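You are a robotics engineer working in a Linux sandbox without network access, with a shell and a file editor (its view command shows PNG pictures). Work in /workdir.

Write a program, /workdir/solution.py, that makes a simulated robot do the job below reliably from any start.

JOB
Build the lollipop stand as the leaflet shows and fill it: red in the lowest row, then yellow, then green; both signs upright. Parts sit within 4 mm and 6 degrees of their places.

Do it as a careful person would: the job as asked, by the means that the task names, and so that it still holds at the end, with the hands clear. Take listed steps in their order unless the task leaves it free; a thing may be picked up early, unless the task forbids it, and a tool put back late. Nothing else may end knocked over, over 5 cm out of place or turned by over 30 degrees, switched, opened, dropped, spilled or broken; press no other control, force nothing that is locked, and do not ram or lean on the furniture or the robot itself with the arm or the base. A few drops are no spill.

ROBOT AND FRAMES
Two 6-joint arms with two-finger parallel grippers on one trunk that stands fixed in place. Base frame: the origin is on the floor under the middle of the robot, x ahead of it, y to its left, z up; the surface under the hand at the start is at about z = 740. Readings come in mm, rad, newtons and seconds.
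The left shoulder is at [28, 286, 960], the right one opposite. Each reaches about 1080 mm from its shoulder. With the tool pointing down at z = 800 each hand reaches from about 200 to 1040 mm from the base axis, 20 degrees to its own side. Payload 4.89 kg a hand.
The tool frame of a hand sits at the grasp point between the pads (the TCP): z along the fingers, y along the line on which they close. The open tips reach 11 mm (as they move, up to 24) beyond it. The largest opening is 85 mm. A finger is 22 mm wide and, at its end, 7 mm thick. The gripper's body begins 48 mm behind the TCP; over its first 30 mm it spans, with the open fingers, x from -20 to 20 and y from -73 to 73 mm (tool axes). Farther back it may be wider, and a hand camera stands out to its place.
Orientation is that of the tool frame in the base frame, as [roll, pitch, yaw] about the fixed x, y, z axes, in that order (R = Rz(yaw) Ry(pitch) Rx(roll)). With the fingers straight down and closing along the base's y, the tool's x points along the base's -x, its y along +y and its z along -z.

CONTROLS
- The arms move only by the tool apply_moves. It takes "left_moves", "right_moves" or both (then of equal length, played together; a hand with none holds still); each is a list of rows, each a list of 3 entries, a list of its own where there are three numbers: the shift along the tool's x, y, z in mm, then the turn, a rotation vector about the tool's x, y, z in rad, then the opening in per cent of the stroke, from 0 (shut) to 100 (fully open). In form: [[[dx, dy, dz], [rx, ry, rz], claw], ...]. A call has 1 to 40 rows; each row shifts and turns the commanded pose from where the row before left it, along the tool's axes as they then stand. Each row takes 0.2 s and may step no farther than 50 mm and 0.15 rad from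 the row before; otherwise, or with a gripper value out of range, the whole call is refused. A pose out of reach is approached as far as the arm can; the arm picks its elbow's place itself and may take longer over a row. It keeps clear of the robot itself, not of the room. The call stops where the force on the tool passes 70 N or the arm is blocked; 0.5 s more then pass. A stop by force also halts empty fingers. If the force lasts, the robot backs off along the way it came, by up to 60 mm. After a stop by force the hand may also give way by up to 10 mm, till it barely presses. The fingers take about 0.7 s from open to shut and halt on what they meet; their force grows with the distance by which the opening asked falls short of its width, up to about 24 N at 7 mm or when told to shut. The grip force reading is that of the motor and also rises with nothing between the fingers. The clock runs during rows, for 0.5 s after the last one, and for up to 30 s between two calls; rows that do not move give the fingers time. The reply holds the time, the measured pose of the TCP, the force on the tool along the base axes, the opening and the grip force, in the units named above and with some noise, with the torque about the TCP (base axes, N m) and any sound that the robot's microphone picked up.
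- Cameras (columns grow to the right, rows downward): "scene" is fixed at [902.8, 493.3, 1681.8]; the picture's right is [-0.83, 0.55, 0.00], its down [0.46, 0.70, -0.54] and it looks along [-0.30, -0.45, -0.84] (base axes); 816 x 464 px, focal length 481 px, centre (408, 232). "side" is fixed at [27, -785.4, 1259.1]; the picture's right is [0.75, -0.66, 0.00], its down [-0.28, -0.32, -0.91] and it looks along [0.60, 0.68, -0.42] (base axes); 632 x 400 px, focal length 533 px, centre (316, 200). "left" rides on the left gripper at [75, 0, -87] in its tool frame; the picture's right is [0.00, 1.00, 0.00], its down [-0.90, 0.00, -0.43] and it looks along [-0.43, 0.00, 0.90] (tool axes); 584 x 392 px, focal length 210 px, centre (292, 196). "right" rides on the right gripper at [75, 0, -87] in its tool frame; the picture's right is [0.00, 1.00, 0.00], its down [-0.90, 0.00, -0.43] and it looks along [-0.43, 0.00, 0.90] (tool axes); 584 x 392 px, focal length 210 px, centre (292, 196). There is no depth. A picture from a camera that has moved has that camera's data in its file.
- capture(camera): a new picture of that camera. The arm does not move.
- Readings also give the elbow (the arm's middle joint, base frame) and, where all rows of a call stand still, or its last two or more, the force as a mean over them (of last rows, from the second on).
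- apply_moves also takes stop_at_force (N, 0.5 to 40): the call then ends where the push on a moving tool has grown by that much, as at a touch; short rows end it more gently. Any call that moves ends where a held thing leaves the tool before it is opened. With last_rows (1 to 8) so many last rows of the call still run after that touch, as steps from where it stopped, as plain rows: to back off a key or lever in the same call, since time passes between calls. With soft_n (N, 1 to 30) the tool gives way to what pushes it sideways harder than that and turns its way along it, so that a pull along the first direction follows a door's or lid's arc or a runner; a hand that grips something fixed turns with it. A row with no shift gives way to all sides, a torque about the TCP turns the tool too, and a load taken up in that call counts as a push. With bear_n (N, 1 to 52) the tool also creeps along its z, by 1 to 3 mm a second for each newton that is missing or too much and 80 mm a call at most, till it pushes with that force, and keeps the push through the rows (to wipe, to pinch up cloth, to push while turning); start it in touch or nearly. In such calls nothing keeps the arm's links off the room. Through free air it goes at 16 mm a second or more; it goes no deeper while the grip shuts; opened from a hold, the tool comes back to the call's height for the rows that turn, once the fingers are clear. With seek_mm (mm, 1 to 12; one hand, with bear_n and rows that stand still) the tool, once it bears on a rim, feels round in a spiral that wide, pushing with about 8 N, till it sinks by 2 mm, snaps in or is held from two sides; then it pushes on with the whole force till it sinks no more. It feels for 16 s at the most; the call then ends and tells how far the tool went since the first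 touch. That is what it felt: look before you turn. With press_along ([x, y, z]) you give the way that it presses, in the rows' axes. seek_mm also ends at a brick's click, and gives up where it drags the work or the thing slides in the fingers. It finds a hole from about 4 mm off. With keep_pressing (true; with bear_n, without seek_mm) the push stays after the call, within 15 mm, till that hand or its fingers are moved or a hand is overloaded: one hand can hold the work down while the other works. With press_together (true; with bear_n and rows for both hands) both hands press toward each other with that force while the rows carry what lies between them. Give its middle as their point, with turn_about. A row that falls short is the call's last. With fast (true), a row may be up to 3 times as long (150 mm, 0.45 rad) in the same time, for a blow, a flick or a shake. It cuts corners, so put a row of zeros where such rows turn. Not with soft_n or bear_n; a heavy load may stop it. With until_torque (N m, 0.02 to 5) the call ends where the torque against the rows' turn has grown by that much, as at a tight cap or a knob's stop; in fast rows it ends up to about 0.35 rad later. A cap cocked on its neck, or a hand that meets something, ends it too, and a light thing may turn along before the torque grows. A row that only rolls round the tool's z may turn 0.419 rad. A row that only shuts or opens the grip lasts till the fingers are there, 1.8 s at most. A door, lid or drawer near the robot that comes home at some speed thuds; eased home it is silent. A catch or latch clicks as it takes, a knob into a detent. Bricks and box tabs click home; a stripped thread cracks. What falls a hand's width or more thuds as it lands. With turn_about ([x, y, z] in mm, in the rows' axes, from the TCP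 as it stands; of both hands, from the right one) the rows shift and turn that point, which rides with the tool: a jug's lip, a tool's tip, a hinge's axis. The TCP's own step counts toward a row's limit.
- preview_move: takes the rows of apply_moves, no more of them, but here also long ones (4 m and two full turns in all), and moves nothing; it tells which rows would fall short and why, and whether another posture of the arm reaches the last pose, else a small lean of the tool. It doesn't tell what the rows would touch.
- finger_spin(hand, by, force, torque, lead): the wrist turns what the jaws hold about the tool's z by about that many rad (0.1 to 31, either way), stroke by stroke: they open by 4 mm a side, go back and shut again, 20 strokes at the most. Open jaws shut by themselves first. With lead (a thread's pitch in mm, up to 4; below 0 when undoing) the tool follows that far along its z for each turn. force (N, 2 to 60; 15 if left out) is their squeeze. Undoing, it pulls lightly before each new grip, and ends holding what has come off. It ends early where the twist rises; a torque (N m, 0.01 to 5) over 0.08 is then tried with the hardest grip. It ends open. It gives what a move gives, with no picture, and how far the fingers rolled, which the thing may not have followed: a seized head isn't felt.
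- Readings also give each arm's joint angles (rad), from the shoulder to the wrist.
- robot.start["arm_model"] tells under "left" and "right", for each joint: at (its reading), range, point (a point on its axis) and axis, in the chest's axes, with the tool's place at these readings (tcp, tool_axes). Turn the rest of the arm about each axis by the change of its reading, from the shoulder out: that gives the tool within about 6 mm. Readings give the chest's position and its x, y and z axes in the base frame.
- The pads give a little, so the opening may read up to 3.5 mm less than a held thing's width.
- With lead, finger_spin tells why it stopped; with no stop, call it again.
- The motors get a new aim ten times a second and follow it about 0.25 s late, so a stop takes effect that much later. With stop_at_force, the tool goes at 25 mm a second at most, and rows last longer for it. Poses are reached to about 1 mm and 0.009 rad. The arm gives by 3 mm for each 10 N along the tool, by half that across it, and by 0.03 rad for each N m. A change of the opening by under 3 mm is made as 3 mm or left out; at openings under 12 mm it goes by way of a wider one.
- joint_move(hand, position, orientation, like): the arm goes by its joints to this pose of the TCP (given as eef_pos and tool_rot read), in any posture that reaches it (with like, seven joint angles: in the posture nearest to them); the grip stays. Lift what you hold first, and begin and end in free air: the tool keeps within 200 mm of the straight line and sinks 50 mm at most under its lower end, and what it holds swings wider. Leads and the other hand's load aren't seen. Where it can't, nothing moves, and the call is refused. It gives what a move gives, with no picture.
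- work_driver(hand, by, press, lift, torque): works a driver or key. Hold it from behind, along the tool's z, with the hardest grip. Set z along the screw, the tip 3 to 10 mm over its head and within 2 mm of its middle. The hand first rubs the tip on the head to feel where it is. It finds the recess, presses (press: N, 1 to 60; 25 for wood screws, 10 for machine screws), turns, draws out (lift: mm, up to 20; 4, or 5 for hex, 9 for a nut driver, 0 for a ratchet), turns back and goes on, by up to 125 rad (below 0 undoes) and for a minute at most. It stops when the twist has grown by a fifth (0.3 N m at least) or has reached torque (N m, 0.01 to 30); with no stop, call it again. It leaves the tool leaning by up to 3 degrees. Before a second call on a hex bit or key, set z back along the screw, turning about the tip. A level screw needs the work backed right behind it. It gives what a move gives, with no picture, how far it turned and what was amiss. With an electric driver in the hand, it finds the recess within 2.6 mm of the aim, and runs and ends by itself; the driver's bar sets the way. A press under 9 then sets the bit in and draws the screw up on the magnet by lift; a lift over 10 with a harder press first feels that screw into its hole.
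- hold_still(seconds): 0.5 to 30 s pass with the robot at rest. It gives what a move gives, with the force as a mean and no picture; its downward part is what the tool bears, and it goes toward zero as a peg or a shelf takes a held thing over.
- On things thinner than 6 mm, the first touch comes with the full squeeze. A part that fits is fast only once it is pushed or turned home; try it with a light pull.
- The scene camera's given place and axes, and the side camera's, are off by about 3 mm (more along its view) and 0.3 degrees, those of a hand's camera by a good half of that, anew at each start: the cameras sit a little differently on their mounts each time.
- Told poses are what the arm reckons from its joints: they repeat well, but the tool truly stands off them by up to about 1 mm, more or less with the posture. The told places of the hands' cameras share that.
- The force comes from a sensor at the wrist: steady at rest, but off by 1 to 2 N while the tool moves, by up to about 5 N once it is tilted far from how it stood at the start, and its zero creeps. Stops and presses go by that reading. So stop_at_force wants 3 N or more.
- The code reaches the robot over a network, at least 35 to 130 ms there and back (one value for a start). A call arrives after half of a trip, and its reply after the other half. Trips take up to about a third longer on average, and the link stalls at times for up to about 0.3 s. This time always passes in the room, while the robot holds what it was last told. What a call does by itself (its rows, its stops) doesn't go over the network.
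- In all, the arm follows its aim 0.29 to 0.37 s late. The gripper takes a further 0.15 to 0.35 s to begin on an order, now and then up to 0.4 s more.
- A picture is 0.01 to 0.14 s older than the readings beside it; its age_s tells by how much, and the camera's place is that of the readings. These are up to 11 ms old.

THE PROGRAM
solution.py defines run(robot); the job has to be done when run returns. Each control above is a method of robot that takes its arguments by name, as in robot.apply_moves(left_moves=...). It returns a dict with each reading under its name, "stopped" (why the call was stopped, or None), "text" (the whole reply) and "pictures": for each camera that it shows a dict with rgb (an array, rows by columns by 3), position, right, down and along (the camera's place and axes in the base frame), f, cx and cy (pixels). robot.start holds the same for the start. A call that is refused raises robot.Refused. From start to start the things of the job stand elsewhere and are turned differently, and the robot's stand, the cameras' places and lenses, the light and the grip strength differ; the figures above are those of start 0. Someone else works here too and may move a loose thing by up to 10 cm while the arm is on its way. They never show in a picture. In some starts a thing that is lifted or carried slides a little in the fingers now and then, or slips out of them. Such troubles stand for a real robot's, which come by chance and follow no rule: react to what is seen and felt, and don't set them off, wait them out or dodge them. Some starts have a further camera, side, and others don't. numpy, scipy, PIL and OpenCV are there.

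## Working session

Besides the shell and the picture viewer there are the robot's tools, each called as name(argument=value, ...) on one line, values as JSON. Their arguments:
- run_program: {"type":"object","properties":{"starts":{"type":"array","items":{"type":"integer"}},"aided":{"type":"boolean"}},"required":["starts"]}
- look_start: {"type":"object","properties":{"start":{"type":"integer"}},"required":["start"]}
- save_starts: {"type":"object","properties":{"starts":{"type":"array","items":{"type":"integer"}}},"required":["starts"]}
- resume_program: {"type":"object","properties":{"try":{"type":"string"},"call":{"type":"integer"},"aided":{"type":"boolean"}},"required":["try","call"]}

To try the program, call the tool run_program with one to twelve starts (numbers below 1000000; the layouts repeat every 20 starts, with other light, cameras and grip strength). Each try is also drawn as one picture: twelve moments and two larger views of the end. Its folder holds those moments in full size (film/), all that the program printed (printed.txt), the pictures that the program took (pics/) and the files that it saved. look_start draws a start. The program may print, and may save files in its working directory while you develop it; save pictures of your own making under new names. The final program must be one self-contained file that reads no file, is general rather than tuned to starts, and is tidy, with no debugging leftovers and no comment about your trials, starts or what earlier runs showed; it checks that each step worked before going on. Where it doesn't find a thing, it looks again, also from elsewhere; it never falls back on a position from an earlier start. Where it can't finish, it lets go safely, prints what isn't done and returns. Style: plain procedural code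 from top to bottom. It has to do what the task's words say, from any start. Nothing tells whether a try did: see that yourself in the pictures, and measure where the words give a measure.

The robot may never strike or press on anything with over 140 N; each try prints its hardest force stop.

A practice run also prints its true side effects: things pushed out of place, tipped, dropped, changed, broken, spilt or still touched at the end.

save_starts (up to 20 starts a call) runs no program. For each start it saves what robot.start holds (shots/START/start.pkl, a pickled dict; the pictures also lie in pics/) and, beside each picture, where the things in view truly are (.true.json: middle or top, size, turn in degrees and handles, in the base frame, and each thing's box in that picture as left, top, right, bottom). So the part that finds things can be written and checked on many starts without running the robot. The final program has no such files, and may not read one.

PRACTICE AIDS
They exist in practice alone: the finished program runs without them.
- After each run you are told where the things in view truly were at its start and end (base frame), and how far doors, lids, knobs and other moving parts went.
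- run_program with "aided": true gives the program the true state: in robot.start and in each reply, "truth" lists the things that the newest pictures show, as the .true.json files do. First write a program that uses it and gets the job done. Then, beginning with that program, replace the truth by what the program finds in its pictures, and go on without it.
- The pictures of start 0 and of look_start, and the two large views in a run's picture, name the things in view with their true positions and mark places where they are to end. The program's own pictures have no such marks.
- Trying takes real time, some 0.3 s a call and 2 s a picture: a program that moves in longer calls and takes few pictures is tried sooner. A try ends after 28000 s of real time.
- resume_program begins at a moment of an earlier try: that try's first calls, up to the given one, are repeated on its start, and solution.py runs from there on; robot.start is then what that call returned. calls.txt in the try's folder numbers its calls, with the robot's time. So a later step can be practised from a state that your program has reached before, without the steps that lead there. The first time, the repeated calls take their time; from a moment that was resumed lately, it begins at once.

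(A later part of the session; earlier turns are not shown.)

```bash
cd /workdir && cat p3.py
```

```text
# ---------------------------------------------------------------- pictures

def ramp(value, low, high):
    return np.clip((value - low) / (high - low), 0, 1)


def project(view, points):
    """Pixel places and depths of points."""
    local = (np.asarray(points, float) - view["at"][:3, 3]) @ view["at"][:3, :3]
    depth = local[..., 2]
    return local[..., :2] * (view["f"] / np.maximum(depth, 4.0))[..., None] + view["centre"], depth


def ray(view, pixel):
    return unit(view["at"][:3, :3] @ np.append((pixel - view["centre"]) / view["f"], 1.0))


def sample(image, pixels, outside=0.0):
    flat = np.asarray(pixels, np.float32).reshape(-1, 2)
    wide = np.resize(flat, (len(flat) // 1024 + 1, 1024, 2))
    values = cv2.remap(image, wide, None, cv2.INTER_LINEAR, borderValue=outside)
    return values.reshape((-1,) + image.shape[2:])[:len(flat)].reshape(np.shape(pixels)[:-1] + image.shape[2:])


def free_of(view, pieces, grow=2):
    """A mask that is 1 where none of the convex pieces is in the picture."""
    mask = np.ones(view["rgb"].shape[:2], np.uint8)
    for piece in pieces:
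        pixels, depth = project(view, piece)
        if depth.max() > 4:
            cv2.fillConvexPoly(mask, cv2.convexHull(np.round(pixels).astype(np.int32)), 0)
    return cv2.erode(mask, np.ones((2 * grow + 1,) * 2, np.uint8)).astype(np.float32)


def without(view, pieces, grow=2):
    return dict(view, open=view["open"] * free_of(view, pieces, grow))


def table_tint(views):
    """The colour of the grey table as a camera shows it."""
    spots = np.array(list(itertools.product(range(350, 760, 10), range(-450, 460, 10), [TABLE])))
    colours = np.vstack([sample(v["rgb"], project(v, spots)[0])[sample(v["open"], project(v, spots)[0]) > 0.99] for v in views])
    colours = colours[(colours.max(1) < 245) & (colours.min(1) > 60)]
    tint = np.median(colours / colours.mean(1, keepdims=True), axis=0)
    return tint.astype(np.float32)


def channel(view, name):
    """A colour measure of a picture: 'is ...' is a share from 0 to 1, the others are plain differences."""
    if name not in view["channels"]:
        r, g, b = cv2.split(view["rgb"])
        top = np.maximum(np.maximum(r, g), b) + 20
        measures = {
            "red": lambda: r - np.maximum(g, b),
            "yellow": lambda: np.minimum(r, g) - b - 0.5 * np.maximum(r - g, 0),
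            "green": lambda: g - np.maximum(r, b),
            "blue": lambda: b - r,
            "pink": lambda: np.minimum(r, b) - g + 0.3 * (r - g),
            "wood": lambda: r - b,
            "light": lambda: (r + g + b) / 3,
            "dark": lambda: -(r + g + b) / 3,
            "white": lambda: np.minimum(np.minimum(r, g), b),
            "thin": lambda: cv2.morphologyEx(channel(view, "white"), cv2.MORPH_TOPHAT, np.ones((9, 9), np.uint8)),
            "shade": lambda: -np.log((r + g + b) / 3 + 10),
            "is red": lambda: ramp(channel(view, "red") / top, 0.2, 0.55),
            "is yellow": lambda: ramp(channel(view, "yellow") / top, 0.12, 0.42),
            "is green": lambda: ramp(channel(view, "green") / top, 0.05, 0.35),
            "is blue": lambda: ramp(channel(view, "blue") / top, 0.25, 0.45),
            "is pink": lambda: ramp((np.minimum(r, b) - g) / top, 0.05, 0.14),
            "is wood": lambda: ramp(channel(view, "wood") / top, 0.15, 0.3) * ramp((g - b) / top, 0.04, 0.12) * ramp((r - g) / top, 0.02, 0.08),
            "is ring": lambda: ramp(channel(view, "blue") / top, 0.0, 0.3),
        }
        view["channels"][name] = measures[name]().astype(np.float32)
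    return view["channels"][name]


# ---------------------------------------------------------------- coarse search over the table

WORK_AREA = (220, 1100, -760, 640)


def plan_map(views, name, z, area, cell):
    """A channel as it lies on the level z, averaged over the pictures that show the spot; and their count."""
    x, y = np.meshgrid(np.arange(area[0], area[1], cell), np.arange(area[2], area[3], cell), indexing="ij")
    points = np.stack([x, y, np.full(x.shape, z)], -1)
    total, count = np.zeros(x.shape, np.float32), np.zeros(x.shape, np.float32)
    for view in views:
        pixels, depth = project(view, points)
        seen = (sample(view["open"], pixels) > 0.99) & (depth > 30)
        total += seen * sample(channel(view, name), pixels)
        count += seen
    return total / np.maximum(count, 1), count


def search(views, probes, yaws, area=WORK_AREA, cell=3.0, count=1, spacing=40.0):
    """The best places of a pattern lying on the table, as (score, frame).

    A probe is (channel, height, points, reference points or None, cap); it adds the channel's mean at the
    points, less that at the reference points, up to the cap.
    """
    rim = int(240 / cell)
    maps = {}
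    for name, z, *_ in probes:
        if (name, z) not in maps:
            values, seen = plan_map(views, name, TABLE + z, area, cell)
            maps[name, z] = np.pad(np.where(seen > 0, values, np.nan), rim, constant_values=np.nan)
    rows, columns = values.shape

    def mean_at(image, points, yaw):
        steps = np.round(np.asarray(points) @ turn("z", yaw)[:2, :2].T / cell).astype(int) + rim
        return sum(image[i:i + rows, j:j + columns] for i, j in steps) / len(steps)

    best, best_yaw = np.full((rows, columns), -9.0, np.float32), np.zeros((rows, columns))
    for yaw in yaws:
        score = 0
        for name, z, points, reference, cap in probes:
            value = mean_at(maps[name, z], points, yaw)
            if reference is not None:
                value = value - mean_at(maps[name, z], reference, yaw)
            score = score + np.nan_to_num(np.clip(value / cap, -1, 1)) / len(probes)
        best_yaw[score > best] = yaw
        best = np.maximum(best, score)
    best, found = best + 0.2 * (cv2.blur(best, (3, 3)) - best), []
    for _ in range(count):
        i, j = np.unravel_index(np.argmax(best), best.shape)
        found.append((float(best[i, j]), lying(area[0] + i * cell, area[2] + j * cell, best_yaw[i, j])))
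        cv2.circle(best, (int(j), int(i)), int(spacing / cell), -9, -1)
    return found


def rim_probes(name, half_x, half_y, z, cap, depth=6):
    """Probes that compare the inside of a rectangle with its outside, all along its rim."""
    probes = []
    for side in (-1, 1):
        for share in (-0.8, -0.27, 0.27, 0.8):
            probes.append((name, z, [(side * (half_x - depth), share * half_y)], [(side * (half_x + depth), share * half_y)], cap))
            probes.append((name, z, [(share * half_x, side * (half_y - depth))], [(share * half_x, side * (half_y + depth))], cap))
    return probes


def base_probes():
    probes = rim_probes("shade", 94, 122, 18, 0.4)
    for x, y in itertools.product((-45, 0, 45), (-1, 1)):
        probes.append(("shade", 18, [(x, 100 * y)], [(x, 88 * y), (x, 112 * y)], 0.3))
    return probes


def leaflet_probes():
    probes = [("shade", 0, [(-7, y)], [(7, y)], 0.15) for y in range(-180, 181, 60)]
    for z, side in itertools.product((10, 40), (-1, 1)):
        probes.append(("shade", z, [(0.577 * z, 220 * side)], [(0.577 * z, 203 * side)], 0.15))
    return probes


def rail_probes():
    probes = []
    for x in HOLES:
        probes.append(("is ring", 25, [(x - 3, 0), (x + 3, 0), (x, -3), (x, 3)], [(x - 15, 0), (x + 15, 0)], 0.4))
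        probes.append(("shade", 25, [(x, 0)], [(x - 15, 0), (x + 15, 0)], 0.3))
    for x in (-100, 100):
        probes.append(("light", 25, [(x, -5), (x, 5)], [(x, -19), (x, 19)], 60))
    return probes


def rack_probes(names):
    marks = {"cheek": ("is blue", ((25, (-62, -20, 20, 62)), (65, (-62, -25)), (140, (-62,)))),
             "plate": ("is yellow", ((34, (-34, 0, 34)),)),
             "sign": ("is pink", ((88, (-100, -50, 0, 50, 100)), (22, (-110, 110))))}
    probes = rim_probes("is wood", 63, 134, 18, 1.0, 9)[::3]
    for name in names:
        colour, levels = marks[kind_of(name)]
        for z, spots in levels:
            probes += [(colour, z + 6, carry(IN_RACK[name], [(x, 0, 0)])[:, :2], None, 1.0) for x in spots]
    return probes


# ---------------------------------------------------------------- fitting outlines and dots

def outline_samples(view, pieces):
    """Points on the outline of a union of convex pieces, with the outward direction in the picture."""
    hulls, points, normals = [], [], []
    for piece in pieces:
        pixels = project(view, piece)[0]
        order = cv2.convexHull(pixels.astype(np.float32), returnPoints=False)[:, 0]
        a, b = pixels[order], pixels[np.roll(order, -1)]
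        outward = unit((b - a)[:, ::-1] * [1, -1] + 1e-9)
        hulls.append((a, outward))
        for k, (i, j) in enumerate(zip(order, np.roll(order, -1))):
            length = np.linalg.norm(b[k] - a[k])
            n = int(min(length, 4 + length / 4, 50)) * (length > 2.5)
            share = np.linspace(1.2, length - 1.2, n)[:, None] / (length + 1e-9)
            points.append(piece[i] + share * (piece[j] - piece[i]))
            normals.append(np.tile(outward[k], (n, 1)))
    points, normals = np.vstack(points), np.vstack(normals)
    pixels, depth = project(view, points)
    keep = depth > 25
    for a, outward in hulls:
        keep &= (((pixels + 0.4 * normals)[:, None] - a) * outward).sum(-1).max(1) > 0
    return points[keep], normals[keep]


def find_edges(image, mask, pixels, normals, reach):
    """Where the image falls off along each normal: the places, and flags for 'in sight' and 'found'."""
    steps = np.arange(-reach - 1.5, reach + 1.6, 0.5)
    lines = pixels[:, None] + steps[:, None] * normals[:, None]
    along = normals[:, None, ::-1] * [1, -1]
    profile = sum(sample(image, lines + k * along) for k in (-0.8, 0, 0.8)) / 3
    clear = sample(mask, lines) > 0.99
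    fall = np.where(clear[:, :-4] & clear[:, 4:], profile[:, :-4] - profile[:, 4:], 0)
    middle = steps[2:-2]
    crests = fall[:, 1:-1] * (fall[:, 1:-1] >= np.maximum(fall[:, :-2], fall[:, 2:]))
    peak = np.argmax(crests * (1 - 0.4 * np.abs(middle[1:-1]) / reach), axis=1) + 1
    low, top, high = (fall[np.arange(len(peak)), peak + k] for k in (-1, 0, 1))
    offset = middle[peak] + np.clip(0.25 * (low - high) / np.minimum(low - 2 * top + high, -1e-6), -0.5, 0.5)
    in_sight = clear[:, np.abs(steps) <= 2.5].all(1)
    return pixels + offset[:, None] * normals, in_sight, in_sight & (top > 10) & (top >= np.maximum(low, high))


def fit_outline(views, pieces, T, name, spread, reaches=(8, 4, 2.5), camera=np.zeros(6)):
    """Moves a shape so that its outline meets the edges in the pictures.

    spread and camera say how far each of the six freedoms of the shape and of the camera may be off.
    Returns the shape's frame, the share of its visible outline that was met, and the camera's correction.
    """
    spread = np.concatenate([spread, camera])
    free = np.flatnonzero(spread)

    def state(x):
        twelve = np.zeros(12)
        twelve[free] = x[:-1] * spread[free]
        correction = nudge(twelve[6:])
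        return T @ nudge(twelve[:6]), [dict(view, at=view["at"] @ correction) for view in views], correction

    def misses(x):
        now, seen_by, _ = state(x)
        across = [((project(seen_by[k], carry(now, p))[0] - e) * n).sum(1) for k, p, n, e in matches]
        return np.concatenate([np.concatenate(across) + 0.15 * x[-1], x])

    x = np.zeros(len(free) + 1)
    for reach in reaches:
        (now, seen_by, _), matches, total = state(x), [], 0
        for k, view in enumerate(seen_by):
            points, normals = outline_samples(view, [carry(now, piece) for piece in pieces])
            if len(points):
                edges, in_sight, found = find_edges(channel(view, name), view["open"], project(view, points)[0], normals, reach)
                matches.append((k, carry(inverse(now), points[found]), normals[found], edges[found]))
                total += in_sight.sum()
        if sum(len(match[1]) for match in matches) < 8:
            return T, 0.0, np.eye(4)
        x = least_squares(misses, x, loss="cauchy", f_scale=reach / 5, max_nfev=20).x
    return state(x)[0], float((np.abs(misses(x)[:-len(x)]) < 1.0).sum() / total), state(x)[2]


def find_dot(view, name, centre, radius, reach):
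    """The pixel at the middle of a level round mark near a point, or None."""
    grid = np.arange(-radius - reach - 3, radius + reach + 3.1, 0.5)
    x, y = np.meshgrid(grid, grid, indexing="ij")
    pixels = project(view, centre + np.stack([x, y, 0 * x], -1))[0]
    patch, clear = sample(channel(view, name), pixels), sample(view["open"], pixels) > 0.99
    n = int(2 * radius + 5)
    distance = np.hypot(*np.mgrid[-n:n + 1, -n:n + 1]) / 2
    mark = np.clip(radius + 0.5 - distance, 0, 1)
    if name == "blue":
        mark *= np.clip(distance - 0.6 * radius + 0.5, 0, 1)
    match = cv2.matchTemplate(patch, cv2.GaussianBlur(mark, (0, 0), 1.5).astype(np.float32), cv2.TM_CCOEFF_NORMED)
    i, j = np.unravel_index(np.argmax(match), match.shape)
    inside = 0 < i < len(match) - 1 and 0 < j < len(match) - 1
    if not inside or match[i, j] < 0.6 or not clear[i + 3:i + 2 * n - 2, j + 3:j + 2 * n - 2].all():
        return None
    fine = [0.25 * (a - c) / min(a - 2 * b + c, -1e-6) for a, b, c in (match[i - 1:i + 2, j], match[i, j - 1:j + 2])]
    return project(view, centre + [grid[i + n] + fine[0], grid[j + n] + fine[1], 0])[0]


def fit_dots(views, dots, T, name, radius, spread, reach=7.0):
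    """Moves a frame so that its dots meet the marks in the pictures; returns it and how many were met."""
    spread = np.asarray(spread, float)
    matches = []
    for view in views:
        for dot in dots:
            pixel = find_dot(view, name, carry(T, dot), radius, reach)
            if pixel is not None:
                matches.append((view, dot, pixel))
    if not matches:
        return T, 0

    def misses(x):
        now = T @ nudge(x * spread)
        return np.concatenate([project(view, carry(now, dot))[0] - pixel for view, dot, pixel in matches] + [0.3 * x])

    x = least_squares(misses, np.zeros(6), loss="soft_l1", f_scale=0.5, max_nfev=30).x
    return T @ nudge(x * spread), int((np.linalg.norm(misses(x)[:-6].reshape(-1, 2), axis=1) < 1.5).sum())


# ---------------------------------------------------------------- finding lollipops

def find_balls(views, colour, area, heights, cell=2.5):
    """What may be balls of a colour at some heights above the table, as (score, middle)."""
    distance = np.hypot(*np.mgrid[-9:10, -9:10]) * cell
    inside, around = distance < 11, (distance > 16) & (distance < 22)
    scores = []
    for z in heights:
        share = plan_map(views, "is " + colour, TABLE + z, area, cell)[0]
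        scores.append(cv2.filter2D(share, -1, inside / inside.sum() - 0.8 * around / around.sum()) - 0.001 * z)
    best, level, found = np.max(scores, 0), np.argmax(scores, 0), []
    while best.max() > 0.2 and len(found) < 12:
        i, j = np.unravel_index(np.argmax(best), best.shape)
        found.append((best[i, j], np.array([area[0] + i * cell, area[2] + j * cell, TABLE + heights[level[i, j]]])))
        cv2.circle(best, (int(j), int(i)), int(21 / cell), 0, -1)
    return found


def stick_scores(views, colour, centre, directions):
    """How much the pictures look like a wrapper and a stick leaving a ball in each direction."""
    points = centre + directions[:, None] * np.array([17, 21, 30, 36, 42, 48, 54, 60, 66, 69, 77, 81])[:, None]
    total, count = 0, 0.01
    for view in views:
        pixels, depth = project(view, points)
        seen = (sample(view["open"], pixels) > 0.99) & (depth > 30)
        white = np.minimum(sample(channel(view, "thin"), pixels) / 50, 1)
        value = np.hstack([sample(channel(view, "is " + colour), pixels[:, :2]), white[:, 2:10], -0.5 * white[:, 10:]])
        total, count = total + seen * value, count + seen
    return (total / count).sum(1) / 10


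def drawn_lollipop(view, pixels, T, blur):
    """How much of each pixel the coloured wrapper and the stick of a lollipop cover."""
    camera = inverse(T) @ view["at"]
    eye, rays = camera[:3, 3], unit(np.c_[(pixels - view["centre"]) / view["f"], np.ones(len(pixels))] @ camera[:3, :3].T)
    softness = blur * np.linalg.norm(eye) / view["f"]

    def inside(margin):
        return 0.5 + 0.5 * np.tanh(margin / softness)

    misses = [np.linalg.norm(np.cross(rays, eye - UP * z), axis=1) for z, _ in WRAPPER]
    wrapper = inside(np.max([radius - miss for miss, (_, radius) in zip(misses, WRAPPER)], axis=0))
    hit = eye[2] - rays[:, 2] * (rays @ eye + np.sqrt(np.maximum(BALL ** 2 - misses[0] ** 2, 0)))
    band = (inside(2.2 - hit) - inside(-2.2 - hit)) * inside(BALL + 1 - misses[0])
    nearest = eye - rays * (rays[:, :2] @ eye[:2] / (rays[:, :2] ** 2).sum(1))[:, None]
    aside = np.linalg.norm(nearest[:, :2], axis=1)
    stick = (inside(STICK_RADIUS - aside) - inside(-STICK_RADIUS - aside)) * inside(STICK - nearest[:, 2]) * inside(nearest[:, 2] - 25)
    return wrapper * (1 - band), stick


def fit_lollipop(views, colour, T, spread, tip_height=None):
    """Moves a lollipop until its drawing is like the pictures; returns it and the likeness of wrapper and stick."""
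    spread, x, likeness = np.array([*spread, 0.0]), np.zeros(6), [0.0, 0.0]

    def moved(x):
        return shift(*(x * spread)[:3]) @ T @ nudge([0, 0, 0, *(x * spread)[3:]])

    def compared(x):
        for view, pixels, part, seen in patches:
            drawn = drawn_lollipop(view, pixels, moved(x), blur)[part]
            gain = max(drawn @ seen / (drawn @ drawn + 1e-6), 0.5)
            yield part, drawn, seen / gain

    def misses(x):
        resting = [] if tip_height is None else [0.5 * (carry(moved(x), UP * STICK)[2] - tip_height)]
        return np.concatenate([drawn - seen for _, drawn, seen in compared(x)] + [0.3 * x, resting])

    for blur, margin in ((1.6, 5.0), (1.1, 3.0)):
        patches = []
        for view in views:
            for part, name, scale, piece in ((0, "is " + colour, 1, box(-13, 13, -13, 13, -13, 22)), (1, "thin", 60, box(-2, 2, -2, 2, 30, STICK + 2))):
                corners, depth = project(view, carry(moved(x), piece + np.sign(piece - piece.mean(0)) * margin))
                if depth.min() > 30:
                    area = np.zeros(view["open"].shape, np.uint8)
                    cv2.fillConvexPoly(area, cv2.convexHull(np.round(corners).astype(np.int32)), 1)
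                    rows, columns = np.nonzero(area * view["open"])
                    pixels = np.c_[columns, rows].astype(float)
                    if len(rows) > 40 and drawn_lollipop(view, pixels, moved(x), blur)[part].sum() > 15:
                        patches.append((view, pixels, part, channel(view, name)[rows, columns] / scale))
        if not any(patch[2] == 0 for patch in patches):
            return T, 0.0, 0.0
        x = least_squares(misses, x, loss="soft_l1", f_scale=0.3, max_nfev=12).x
    for part in (0, 1):
        pairs = [np.stack([drawn, seen]) for p, drawn, seen in compared(x) if p == part]
        likeness[part] = float(np.nan_to_num(np.corrcoef(np.hstack(pairs) + 1e-6)[0, 1])) if pairs else 0.0
    return moved(x), *likeness


def fit_across_sight(view, colour, T, turning):
    """Fits a lollipop to one picture while keeping its distance from the camera."""
    sight = pointing(T[:3, 3], T[:3, 3] - view["at"][:3, 3])
    fitted, *likeness = fit_lollipop([dict(view, at=inverse(sight) @ view["at"])], colour, inverse(sight) @ T, (3, 3, 0, turning, turning))
    return sight @ fitted, *likeness


def spot_lollipop(views, colour, centre):
    """The frame of the lollipop whose ball is near a point, with the likeness of its wrapper and stick."""
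    T = shift(*centre)
    for spread in ([4, 4, 6, 10, 10], [2, 2, 3, 5, 5]):
        tip_heights = T[2, 3] + STICK * DIRECTIONS[:, 2] - TABLE
        directions, tip_heights = DIRECTIONS[tip_heights > -2], tip_heights[tip_heights > -2]
        scores = stick_scores(views, colour, T[:3, 3], directions) + 0.08 * (np.abs(tip_heights - STICK_RADIUS) < 2)
        T, *likeness = fit_lollipop(views, colour, pointing(T[:3, 3], directions[np.argmax(scores)]), spread)
    if T[2, 3] < TABLE + BALL + 4 and carry(T, UP * STICK)[2] < TABLE + 7:
        return fit_lollipop(views, colour, pointing([*T[:2, 3], TABLE + BALL], T[:3, 2]), [2, 2, 0, 3, 3], TABLE + STICK_RADIUS)
    return T, *likeness
```

```bash
cd /workdir && cat p4.py dbg.py
```

```text
# ---------------------------------------------------------------- moving and looking

class Setback(Exception):
    """A step did not go as it should."""


SIDES = ("left", "right")
OTHER = {"left": "right", "right": "left"}
REST = {"left": lying(400, 600, 180, 1100) @ DOWN, "right": lying(400, -600, 180, 1100) @ DOWN}
TABLE_TOP = boxed([box(0, 1300, -900, 900, TABLE - 200, TABLE)])

hands = {}    # for each side: its pose, its opening, what it holds, and what is known of its camera
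things = {}   # where each thing is believed to be
seats = {}    # for each thing that is in its place: its frame on the base


def solids_of(name, T):
    if kind_of(name) in COLOURS:
        return [solid(T, radius=BALL), solid(T @ shift(z=STICK / 2), (0, 0, STICK / 2 - 1), STICK_RADIUS)]
    return boxed(pieces_of(name, T))


def surroundings(side, but=None, world=None):
    """The solids of all things but one, and of the other arm at rest."""
    rest = REST[OTHER[side]][None]
    solids = list(placed(rest, hand_solids(85))[0]) + [solid(shift(*p), radius=75) for p in posture(OTHER[side], rest)[2][0]]
    return solids + [s for name, T in (world or things).items() if name != but for s in solids_of(name, T)]


def load_of(name, grasp, sag=0.0):
    """A held thing in the tool frame, together with the room into which it may sag."""
    return solids_of(name, inverse(grasp)) + (solids_of(name, inverse(grasp) @ shift(z=-sag)) if sag else [])


def note(reply):
    for side, hand in hands.items():
        hand["pose"] = frame(reply[side + "_eef_pos"], Rotation.from_euler("xyz", reply[side + "_tool_rot"]).as_matrix())
        hand["gap"] = reply[side + "_finger_gap"]


def drive(robot, side, poses, opening=None, **options):
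    """Leads a hand through poses that lie a row apart; returns why it was stopped, or None."""
    hand = hands[side]
    hand["opening"] = hand["opening"] if opening is None else opening
    for first in range(0, len(poses), 40):
        rows, aim = [], hand["pose"]
        for T in poses[first:first + 40]:
            step, aim = inverse(aim) @ T, T
            rows.append([step[:3, 3].tolist(), Rotation.from_matrix(step[:3, :3]).as_rotvec().tolist(), hand["opening"] / 0.85])
        reply = robot.apply_moves(**{side + "_moves": rows}, **options)
        note(reply)
        log(side, len(rows), options, reply, aim)  # dbg
        if hand["holds"] and hand["opening"] == 0 and hand["gap"] < hand["width"] - 2.5:
            hand["holds"] = None
            raise Setback("it slipped out of the fingers")
        if reply["stopped"]:
            return reply["stopped"]
    return None


def slide(robot, side, goal, step=44.0, opening=None, **options):
    return drive(robot, side, line(hands[side]["pose"], goal, step), opening, **options)


def grip(robot, side, opening):
    drive(robot, side, [hands[side]["pose"]], opening)
    return hands[side]["gap"]


def go(robot, side, goal, opening=None, load=()):
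    """Takes a hand to a pose by a clear way, after the other hand has made room."""
    hand = hands[side]
    if goal is not REST[side] and apart(hands[OTHER[side]]["pose"], REST[OTHER[side]])[0] > 15:
        go(robot, OTHER[side], REST[OTHER[side]], 85)
    way = route(side, hand["pose"], goal, hand["gap"], TABLE_TOP + surroundings(side, hand["holds"]), load)
    if way is None:
        raise Setback("there is no clear way")
    stop = drive(robot, side, way, opening)
    if not stop and 1.5 < sum(apart(hand["pose"], goal)) < 25:
        stop = slide(robot, side, goal)
    if stop or sum(apart(hand["pose"], goal)) > 6:
        raise Setback(f"the arm did not get there ({stop})")


def camera_frame(picture):
    u, _, w = np.linalg.svd(np.array([picture["right"], picture["down"], picture["along"]], float).T)
    return frame(picture["position"], u @ w)


def take_picture(robot, side):
    hand, reply = hands[side], robot.capture(camera=side)
    picture = reply["pictures"][side]
    told = camera_frame(picture)
    view = {"side": side, "rgb": picture["rgb"].astype(np.float32) / hand["tint"], "channels": {},
            "at": told @ hand["correction"], "tool": told @ inverse(hand["mount"]),
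            "f": picture["f"], "centre": np.array([picture["cx"], picture["cy"]]) - 0.5}
    view["open"] = free_of(view, [carry(view["tool"], piece) for piece in hand_outline(hand["gap"])])
    snap(view, reply)  # dbg
    return view


def look(robot, side, point, azimuths, slope, distance):
    """Pictures of a point from each azimuth that can be reached, at about a slope from the vertical."""
    views = []
    for azimuth in azimuths:
        poses = np.array([lying(*point[:2], azimuth + swing, point[2]) @ turn("y", slope * share) @ shift(z=distance + extra)
                          @ turn("z", roll) @ turn("y", -11) @ DOWN @ shift(-75, 0, 87)
                          for share, swing, extra in ((1, 0, 0), (1, 15, 0), (1, -15, 0), (0.6, 0, 0), (0.6, 0, 50))
                          for roll in (0, 60, -60, 120, -120, 180)])
        obstacles = TABLE_TOP + surroundings(side)
        for pose in poses[clearance(side, poses, 85, obstacles) > 20][:4]:
            if route(side, hands[side]["pose"], pose, 85, obstacles):
                go(robot, side, pose, 85)
                views.append(take_picture(robot, side))
                break
    return views


def by_reach(point):
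    return sorted(SIDES, key=lambda side: np.linalg.norm(point - SHOULDER * MIRROR[side]))


def survey(robot, offset=(0, 0)):
    """Pictures of the whole table from above."""
    stations = {"left": ((560, 260, 15), (740, 260, 0)), "right": ((560, -400, 15), (740, -400, 0), (740, -100, 0), (560, -100, 15))}
    views = []
    for side in sorted(SIDES, key=lambda side: -apart(hands[side]["pose"], REST[side])[0]):
        for x, y, lean in stations[side]:
            go(robot, side, lying(x + offset[0], y + offset[1], 180, 1060) @ turn("y", -lean) @ DOWN, 85)
            views.append(take_picture(robot, side))
    return views


# ---------------------------------------------------------------- learning where things are

FLAT = (1, 1, 0, 0, 0, 0.25)
PAINT = {"cheek": "blue", "plate": "yellow", "sign": "pink", "rail": "white"}


def loose(kind):
    return [name for name in things if kind_of(name) == kind and name not in seats]


def set_base(T):
    things["base"] = T
    things.update({name: T @ seat for name, seat in seats.items()})


def others(*names):
    """The pieces of all things that may hide something, but for the named ones."""
    return [piece for name, T in things.items() if name not in (*names, "base", "leaflet") for piece in pieces_of(name, T)]


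def calibrate(robot, side):
    """Sees the base from four sides, which shows how the hand's camera really sits."""
    base, views = things["base"], []
    for swing in (-125, -45, 45, 125):
        azimuth = heading(base[:3, 3] - SHOULDER * MIRROR[side]) + 180 + swing
        go(robot, side, raised(side, lying(*base[:2, 3], azimuth, 940) @ shift(-40) @ DOWN, 940), 85)
        views.append(take_picture(robot, side))
    base, share, correction = fit_outline(views, SHAPES["base"], base, "dark", 20 * np.array(FLAT), (12, 6, 3, 2.5),
                                          camera=[1.2, 1.2, 2, 0.15, 0.15, 0.15])
    LOG("cal", side, round(share, 2), six(correction), six(base))  # dbg
    if share < 0.55:
        raise Setback("the base is not where it was seen")
    set_base(base)
    return views, correction


def face_base(views):
    """Turns the base's frame so that its front is at the slot of the price plate."""
    def slot_depth(base):
        points = carry(base @ PLATE_SEAT, [[(x, y, 12) for x in range(-36, 37, 6)] for y in (-7, 0, 7)])
        shades = np.array([sample(channel(view, "shade"), project(view, points)[0], np.nan) for view in views])
        return np.nanmedian(shades[:, 1] - np.maximum(shades[:, 0], shades[:, 2]))

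    LOG("slot", [slot_depth(things["base"] @ turn("z", yaw)) for yaw in (0, 180)])  # dbg
    set_base(max((things["base"] @ turn("z", yaw) for yaw in (0, 180)), key=slot_depth))


def find_rack(views, names):
    score, rack = search(views, rack_probes(names), range(0, 360, 3), cell=4)[0]
    LOG("rack", round(score, 2), six(rack))  # dbg
    if score < 0.55:
        raise Setback("the rack is not to be seen")
    things["rack"] = rack
    things.update({name: rack @ IN_RACK[name] for name in names})


def renew(kind, frames):
    """Replaces what is believed of the loose things of a kind."""
    for name in loose(kind):
        del things[name]
    for T in frames:
        things[next(f"{kind} {n}" for n in itertools.count(1) if f"{kind} {n}" not in things)] = T


def find_rails(views):
    """Notes the loose rails; returns whether all were found."""
    taken = [things[name] for name in seats if kind_of(name) == "rail"]
    found = []
    for score, T in search(views, rail_probes(), range(0, 180, 2), count=12, spacing=15):
        T, rings = fit_dots(views, RAIL_HOLES, T, "blue", 6, 6 * np.array(FLAT), 5)
        LOG("rail", round(score, 2), rings, six(T))  # dbg
        clear = all(nearness(np.array([solids_of("rail", T)]), solids_of("rail", other))[0] > -8 for other in found + taken)
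        if score > 0.55 and clear and len(found + taken) < 3:
            found.append(T)
        if len(found + taken) == 3:
            break
    renew("rail", found)
    return len(found + taken) == 3


def find_lollipops(views, colour):
    """Notes the loose lollipops of a colour; returns whether all were found."""
    planted = [name for name in seats if kind_of(name) == colour]
    taken = [things[name][:3, 3] for name in planted]
    signs = [s for name in ("plate", "sign") if name in things for s in solids_of(name, things[name])]
    views = [without(view, [piece for name in planted for piece in pieces_of(name, things[name])], 3) for view in views]
    balls, found = find_balls(views, colour, WORK_AREA, (13, 27, 41, 60, 80)), []
    if seats:
        balls += find_balls(views, colour, np.repeat(things["base"][:2, 3], 2) + [-150, 150, -150, 150], range(70, 180, 13))
    for _, centre in sorted(balls, key=lambda ball: -ball[0]):
        known = taken + [T[:3, 3] for _, T in found]
        if sum(score > 1 for score, _ in found) + len(taken) >= 4:
            break
        if centre[0] > things["leaflet"][0, 3] + 20 or any(np.linalg.norm(centre - other) < 20 for other in known):
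            continue
        if signs and nearness(np.array([[solid(shift(*centre))]]), signs)[0] < 8:
            continue
        T, wrapper, stick = spot_lollipop(views, colour, centre)
        LOG(colour, centre, T[:3, 3], np.round(T[:3, 2], 2).tolist(), round(wrapper, 2), round(stick, 2))  # dbg
        if wrapper > 0.75 and stick > 0.15 and all(np.linalg.norm(T[:3, 3] - other) > 20 for other in known):
            found.append((wrapper + 0.3 * stick, T))
    renew(colour, [T for _, T in sorted(found, key=lambda entry: -entry[0])[:4 - len(taken)]])
    return len(found) + len(taken) >= 4


def learn_table(robot, offset):
    """Finds all things, and the tint and the true place of each hand's camera."""
    things.clear()
    for hand in hands.values():
        hand.update(tint=np.ones(3, np.float32), correction=np.eye(4))
    views = survey(robot, offset)
    for side in SIDES:
        hands[side]["tint"] = table_tint([view for view in views if view["side"] == side])
    views = [dict(view, rgb=view["rgb"] / hands[view["side"]]["tint"]) for view in views]
    for name, probes, yaws, cell in (("leaflet", leaflet_probes(), range(-9, 10, 3), 4), ("base", base_probes(), range(0, 180, 3), 3),
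                                     ("block", rim_probes("is wood", 75, 95, 28, 1, 9), range(0, 180, 4), 4)):
        score, things[name] = search(views, probes, yaws, cell=cell)[0]
        LOG(name, round(score, 2), six(things[name]))  # dbg
        if score < 0.55:
            raise Setback(f"the {name} is not to be seen")
    find_rack(views, list(IN_RACK))
    for side in sorted(SIDES, key=lambda side: -apart(hands[side]["pose"], REST[side])[0]):
        close, correction = calibrate(robot, side)
        hands[side]["correction"] = correction
        views = [dict(view, at=view["at"] @ correction) if view["side"] == side else view for view in views + close]
    face_base(views)
    things["block"] = fit_dots(views, BLOCK_HOLES, things["block"], "shade", 2.5, 20 * np.array(FLAT), 10)[0]
    if not all([find_rails(views)] + [find_lollipops(views, colour) for colour in COLOURS]):
        raise Setback("not all rails and lollipops are to be seen")

import json
LAST={}; META=[]
def LOG(*a):
    with open('log.txt','a') as f: print(*a,file=f)
np.set_printoptions(precision=1, suppress=True, linewidth=200)
def six(T):
    return np.concatenate([T[:3, 3], Rotation.from_matrix(T[:3, :3]).as_rotvec(degrees=True)])
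def log(side, n, options, reply, aim):
    h = hands[side]; LAST['r']=reply; LAST['n']=LAST.get('n',0)+1
    o={k:v for k,v in options.items() if k!='press_along'}
    LOG(f"   .{LAST['n']} {side[0]} t{reply['time']:.0f} n{n} {o or ''} at{h['pose'][:3,3]} err{six(inverse(aim) @ h['pose'])} F{reply[side + '_wrist_force']} gap{h['gap']}",
          reply['stopped'] or '', [l for l in reply['text'].split('\n') if 'sound' in l.lower() or 'seek' in l.lower()] or '')
def truths(reply=None):
    t=(reply or LAST['r']).get('truth') or []
    return t['things'] if isinstance(t,dict) else t
def snap(view, reply):
    import sys
    LAST['n']=LAST.get('n',0)+1; LAST['p']=reply
    f=sys._getframe(2); who=f.f_code.co_name+'<'+f.f_back.f_code.co_name
    h=hands[view['side']]
    LOG(f"   #{LAST['n']} picture {len(META)} {who}")
    META.append(dict(n=LAST['n'],side=view['side'],who=who,at=view['at'].tolist(),tool=view['tool'].tolist(),gap=h['gap'],tint=h['tint'].tolist(),holds=h['holds'],
        things={k:v.round(4).tolist() for k,v in things.items()},seats=list(seats),truth=[{a:x[a] for a in('name','centre','yaw','tilt')} for x in truths(reply)]))
    with open('meta.jsonl','a') as g: g.write(json.dumps(META[-1])+'\n')
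TRUE={'cheek':('stepped cheek',80),'plate':('price plate',21),'rail':('white rail',12.5),'sign':('pink sign',47.5),'red':('strawberry lollipop',29),'yellow':('lemon lollipop',29),'base':('stand base',9),'green':('x',0)}
def off(name,T):
    n,z=TRUE[kind_of(name)]; E=T@shift(z=z); c=[t for t in truths(LAST['p']) if t['name']==n]
    if not c: return ''
    x=min(c,key=lambda x:np.linalg.norm(x['centre']-E[:3,3]))
    return f"truth{carry(inverse(E),x['centre'])}t{x['tilt']}"
```

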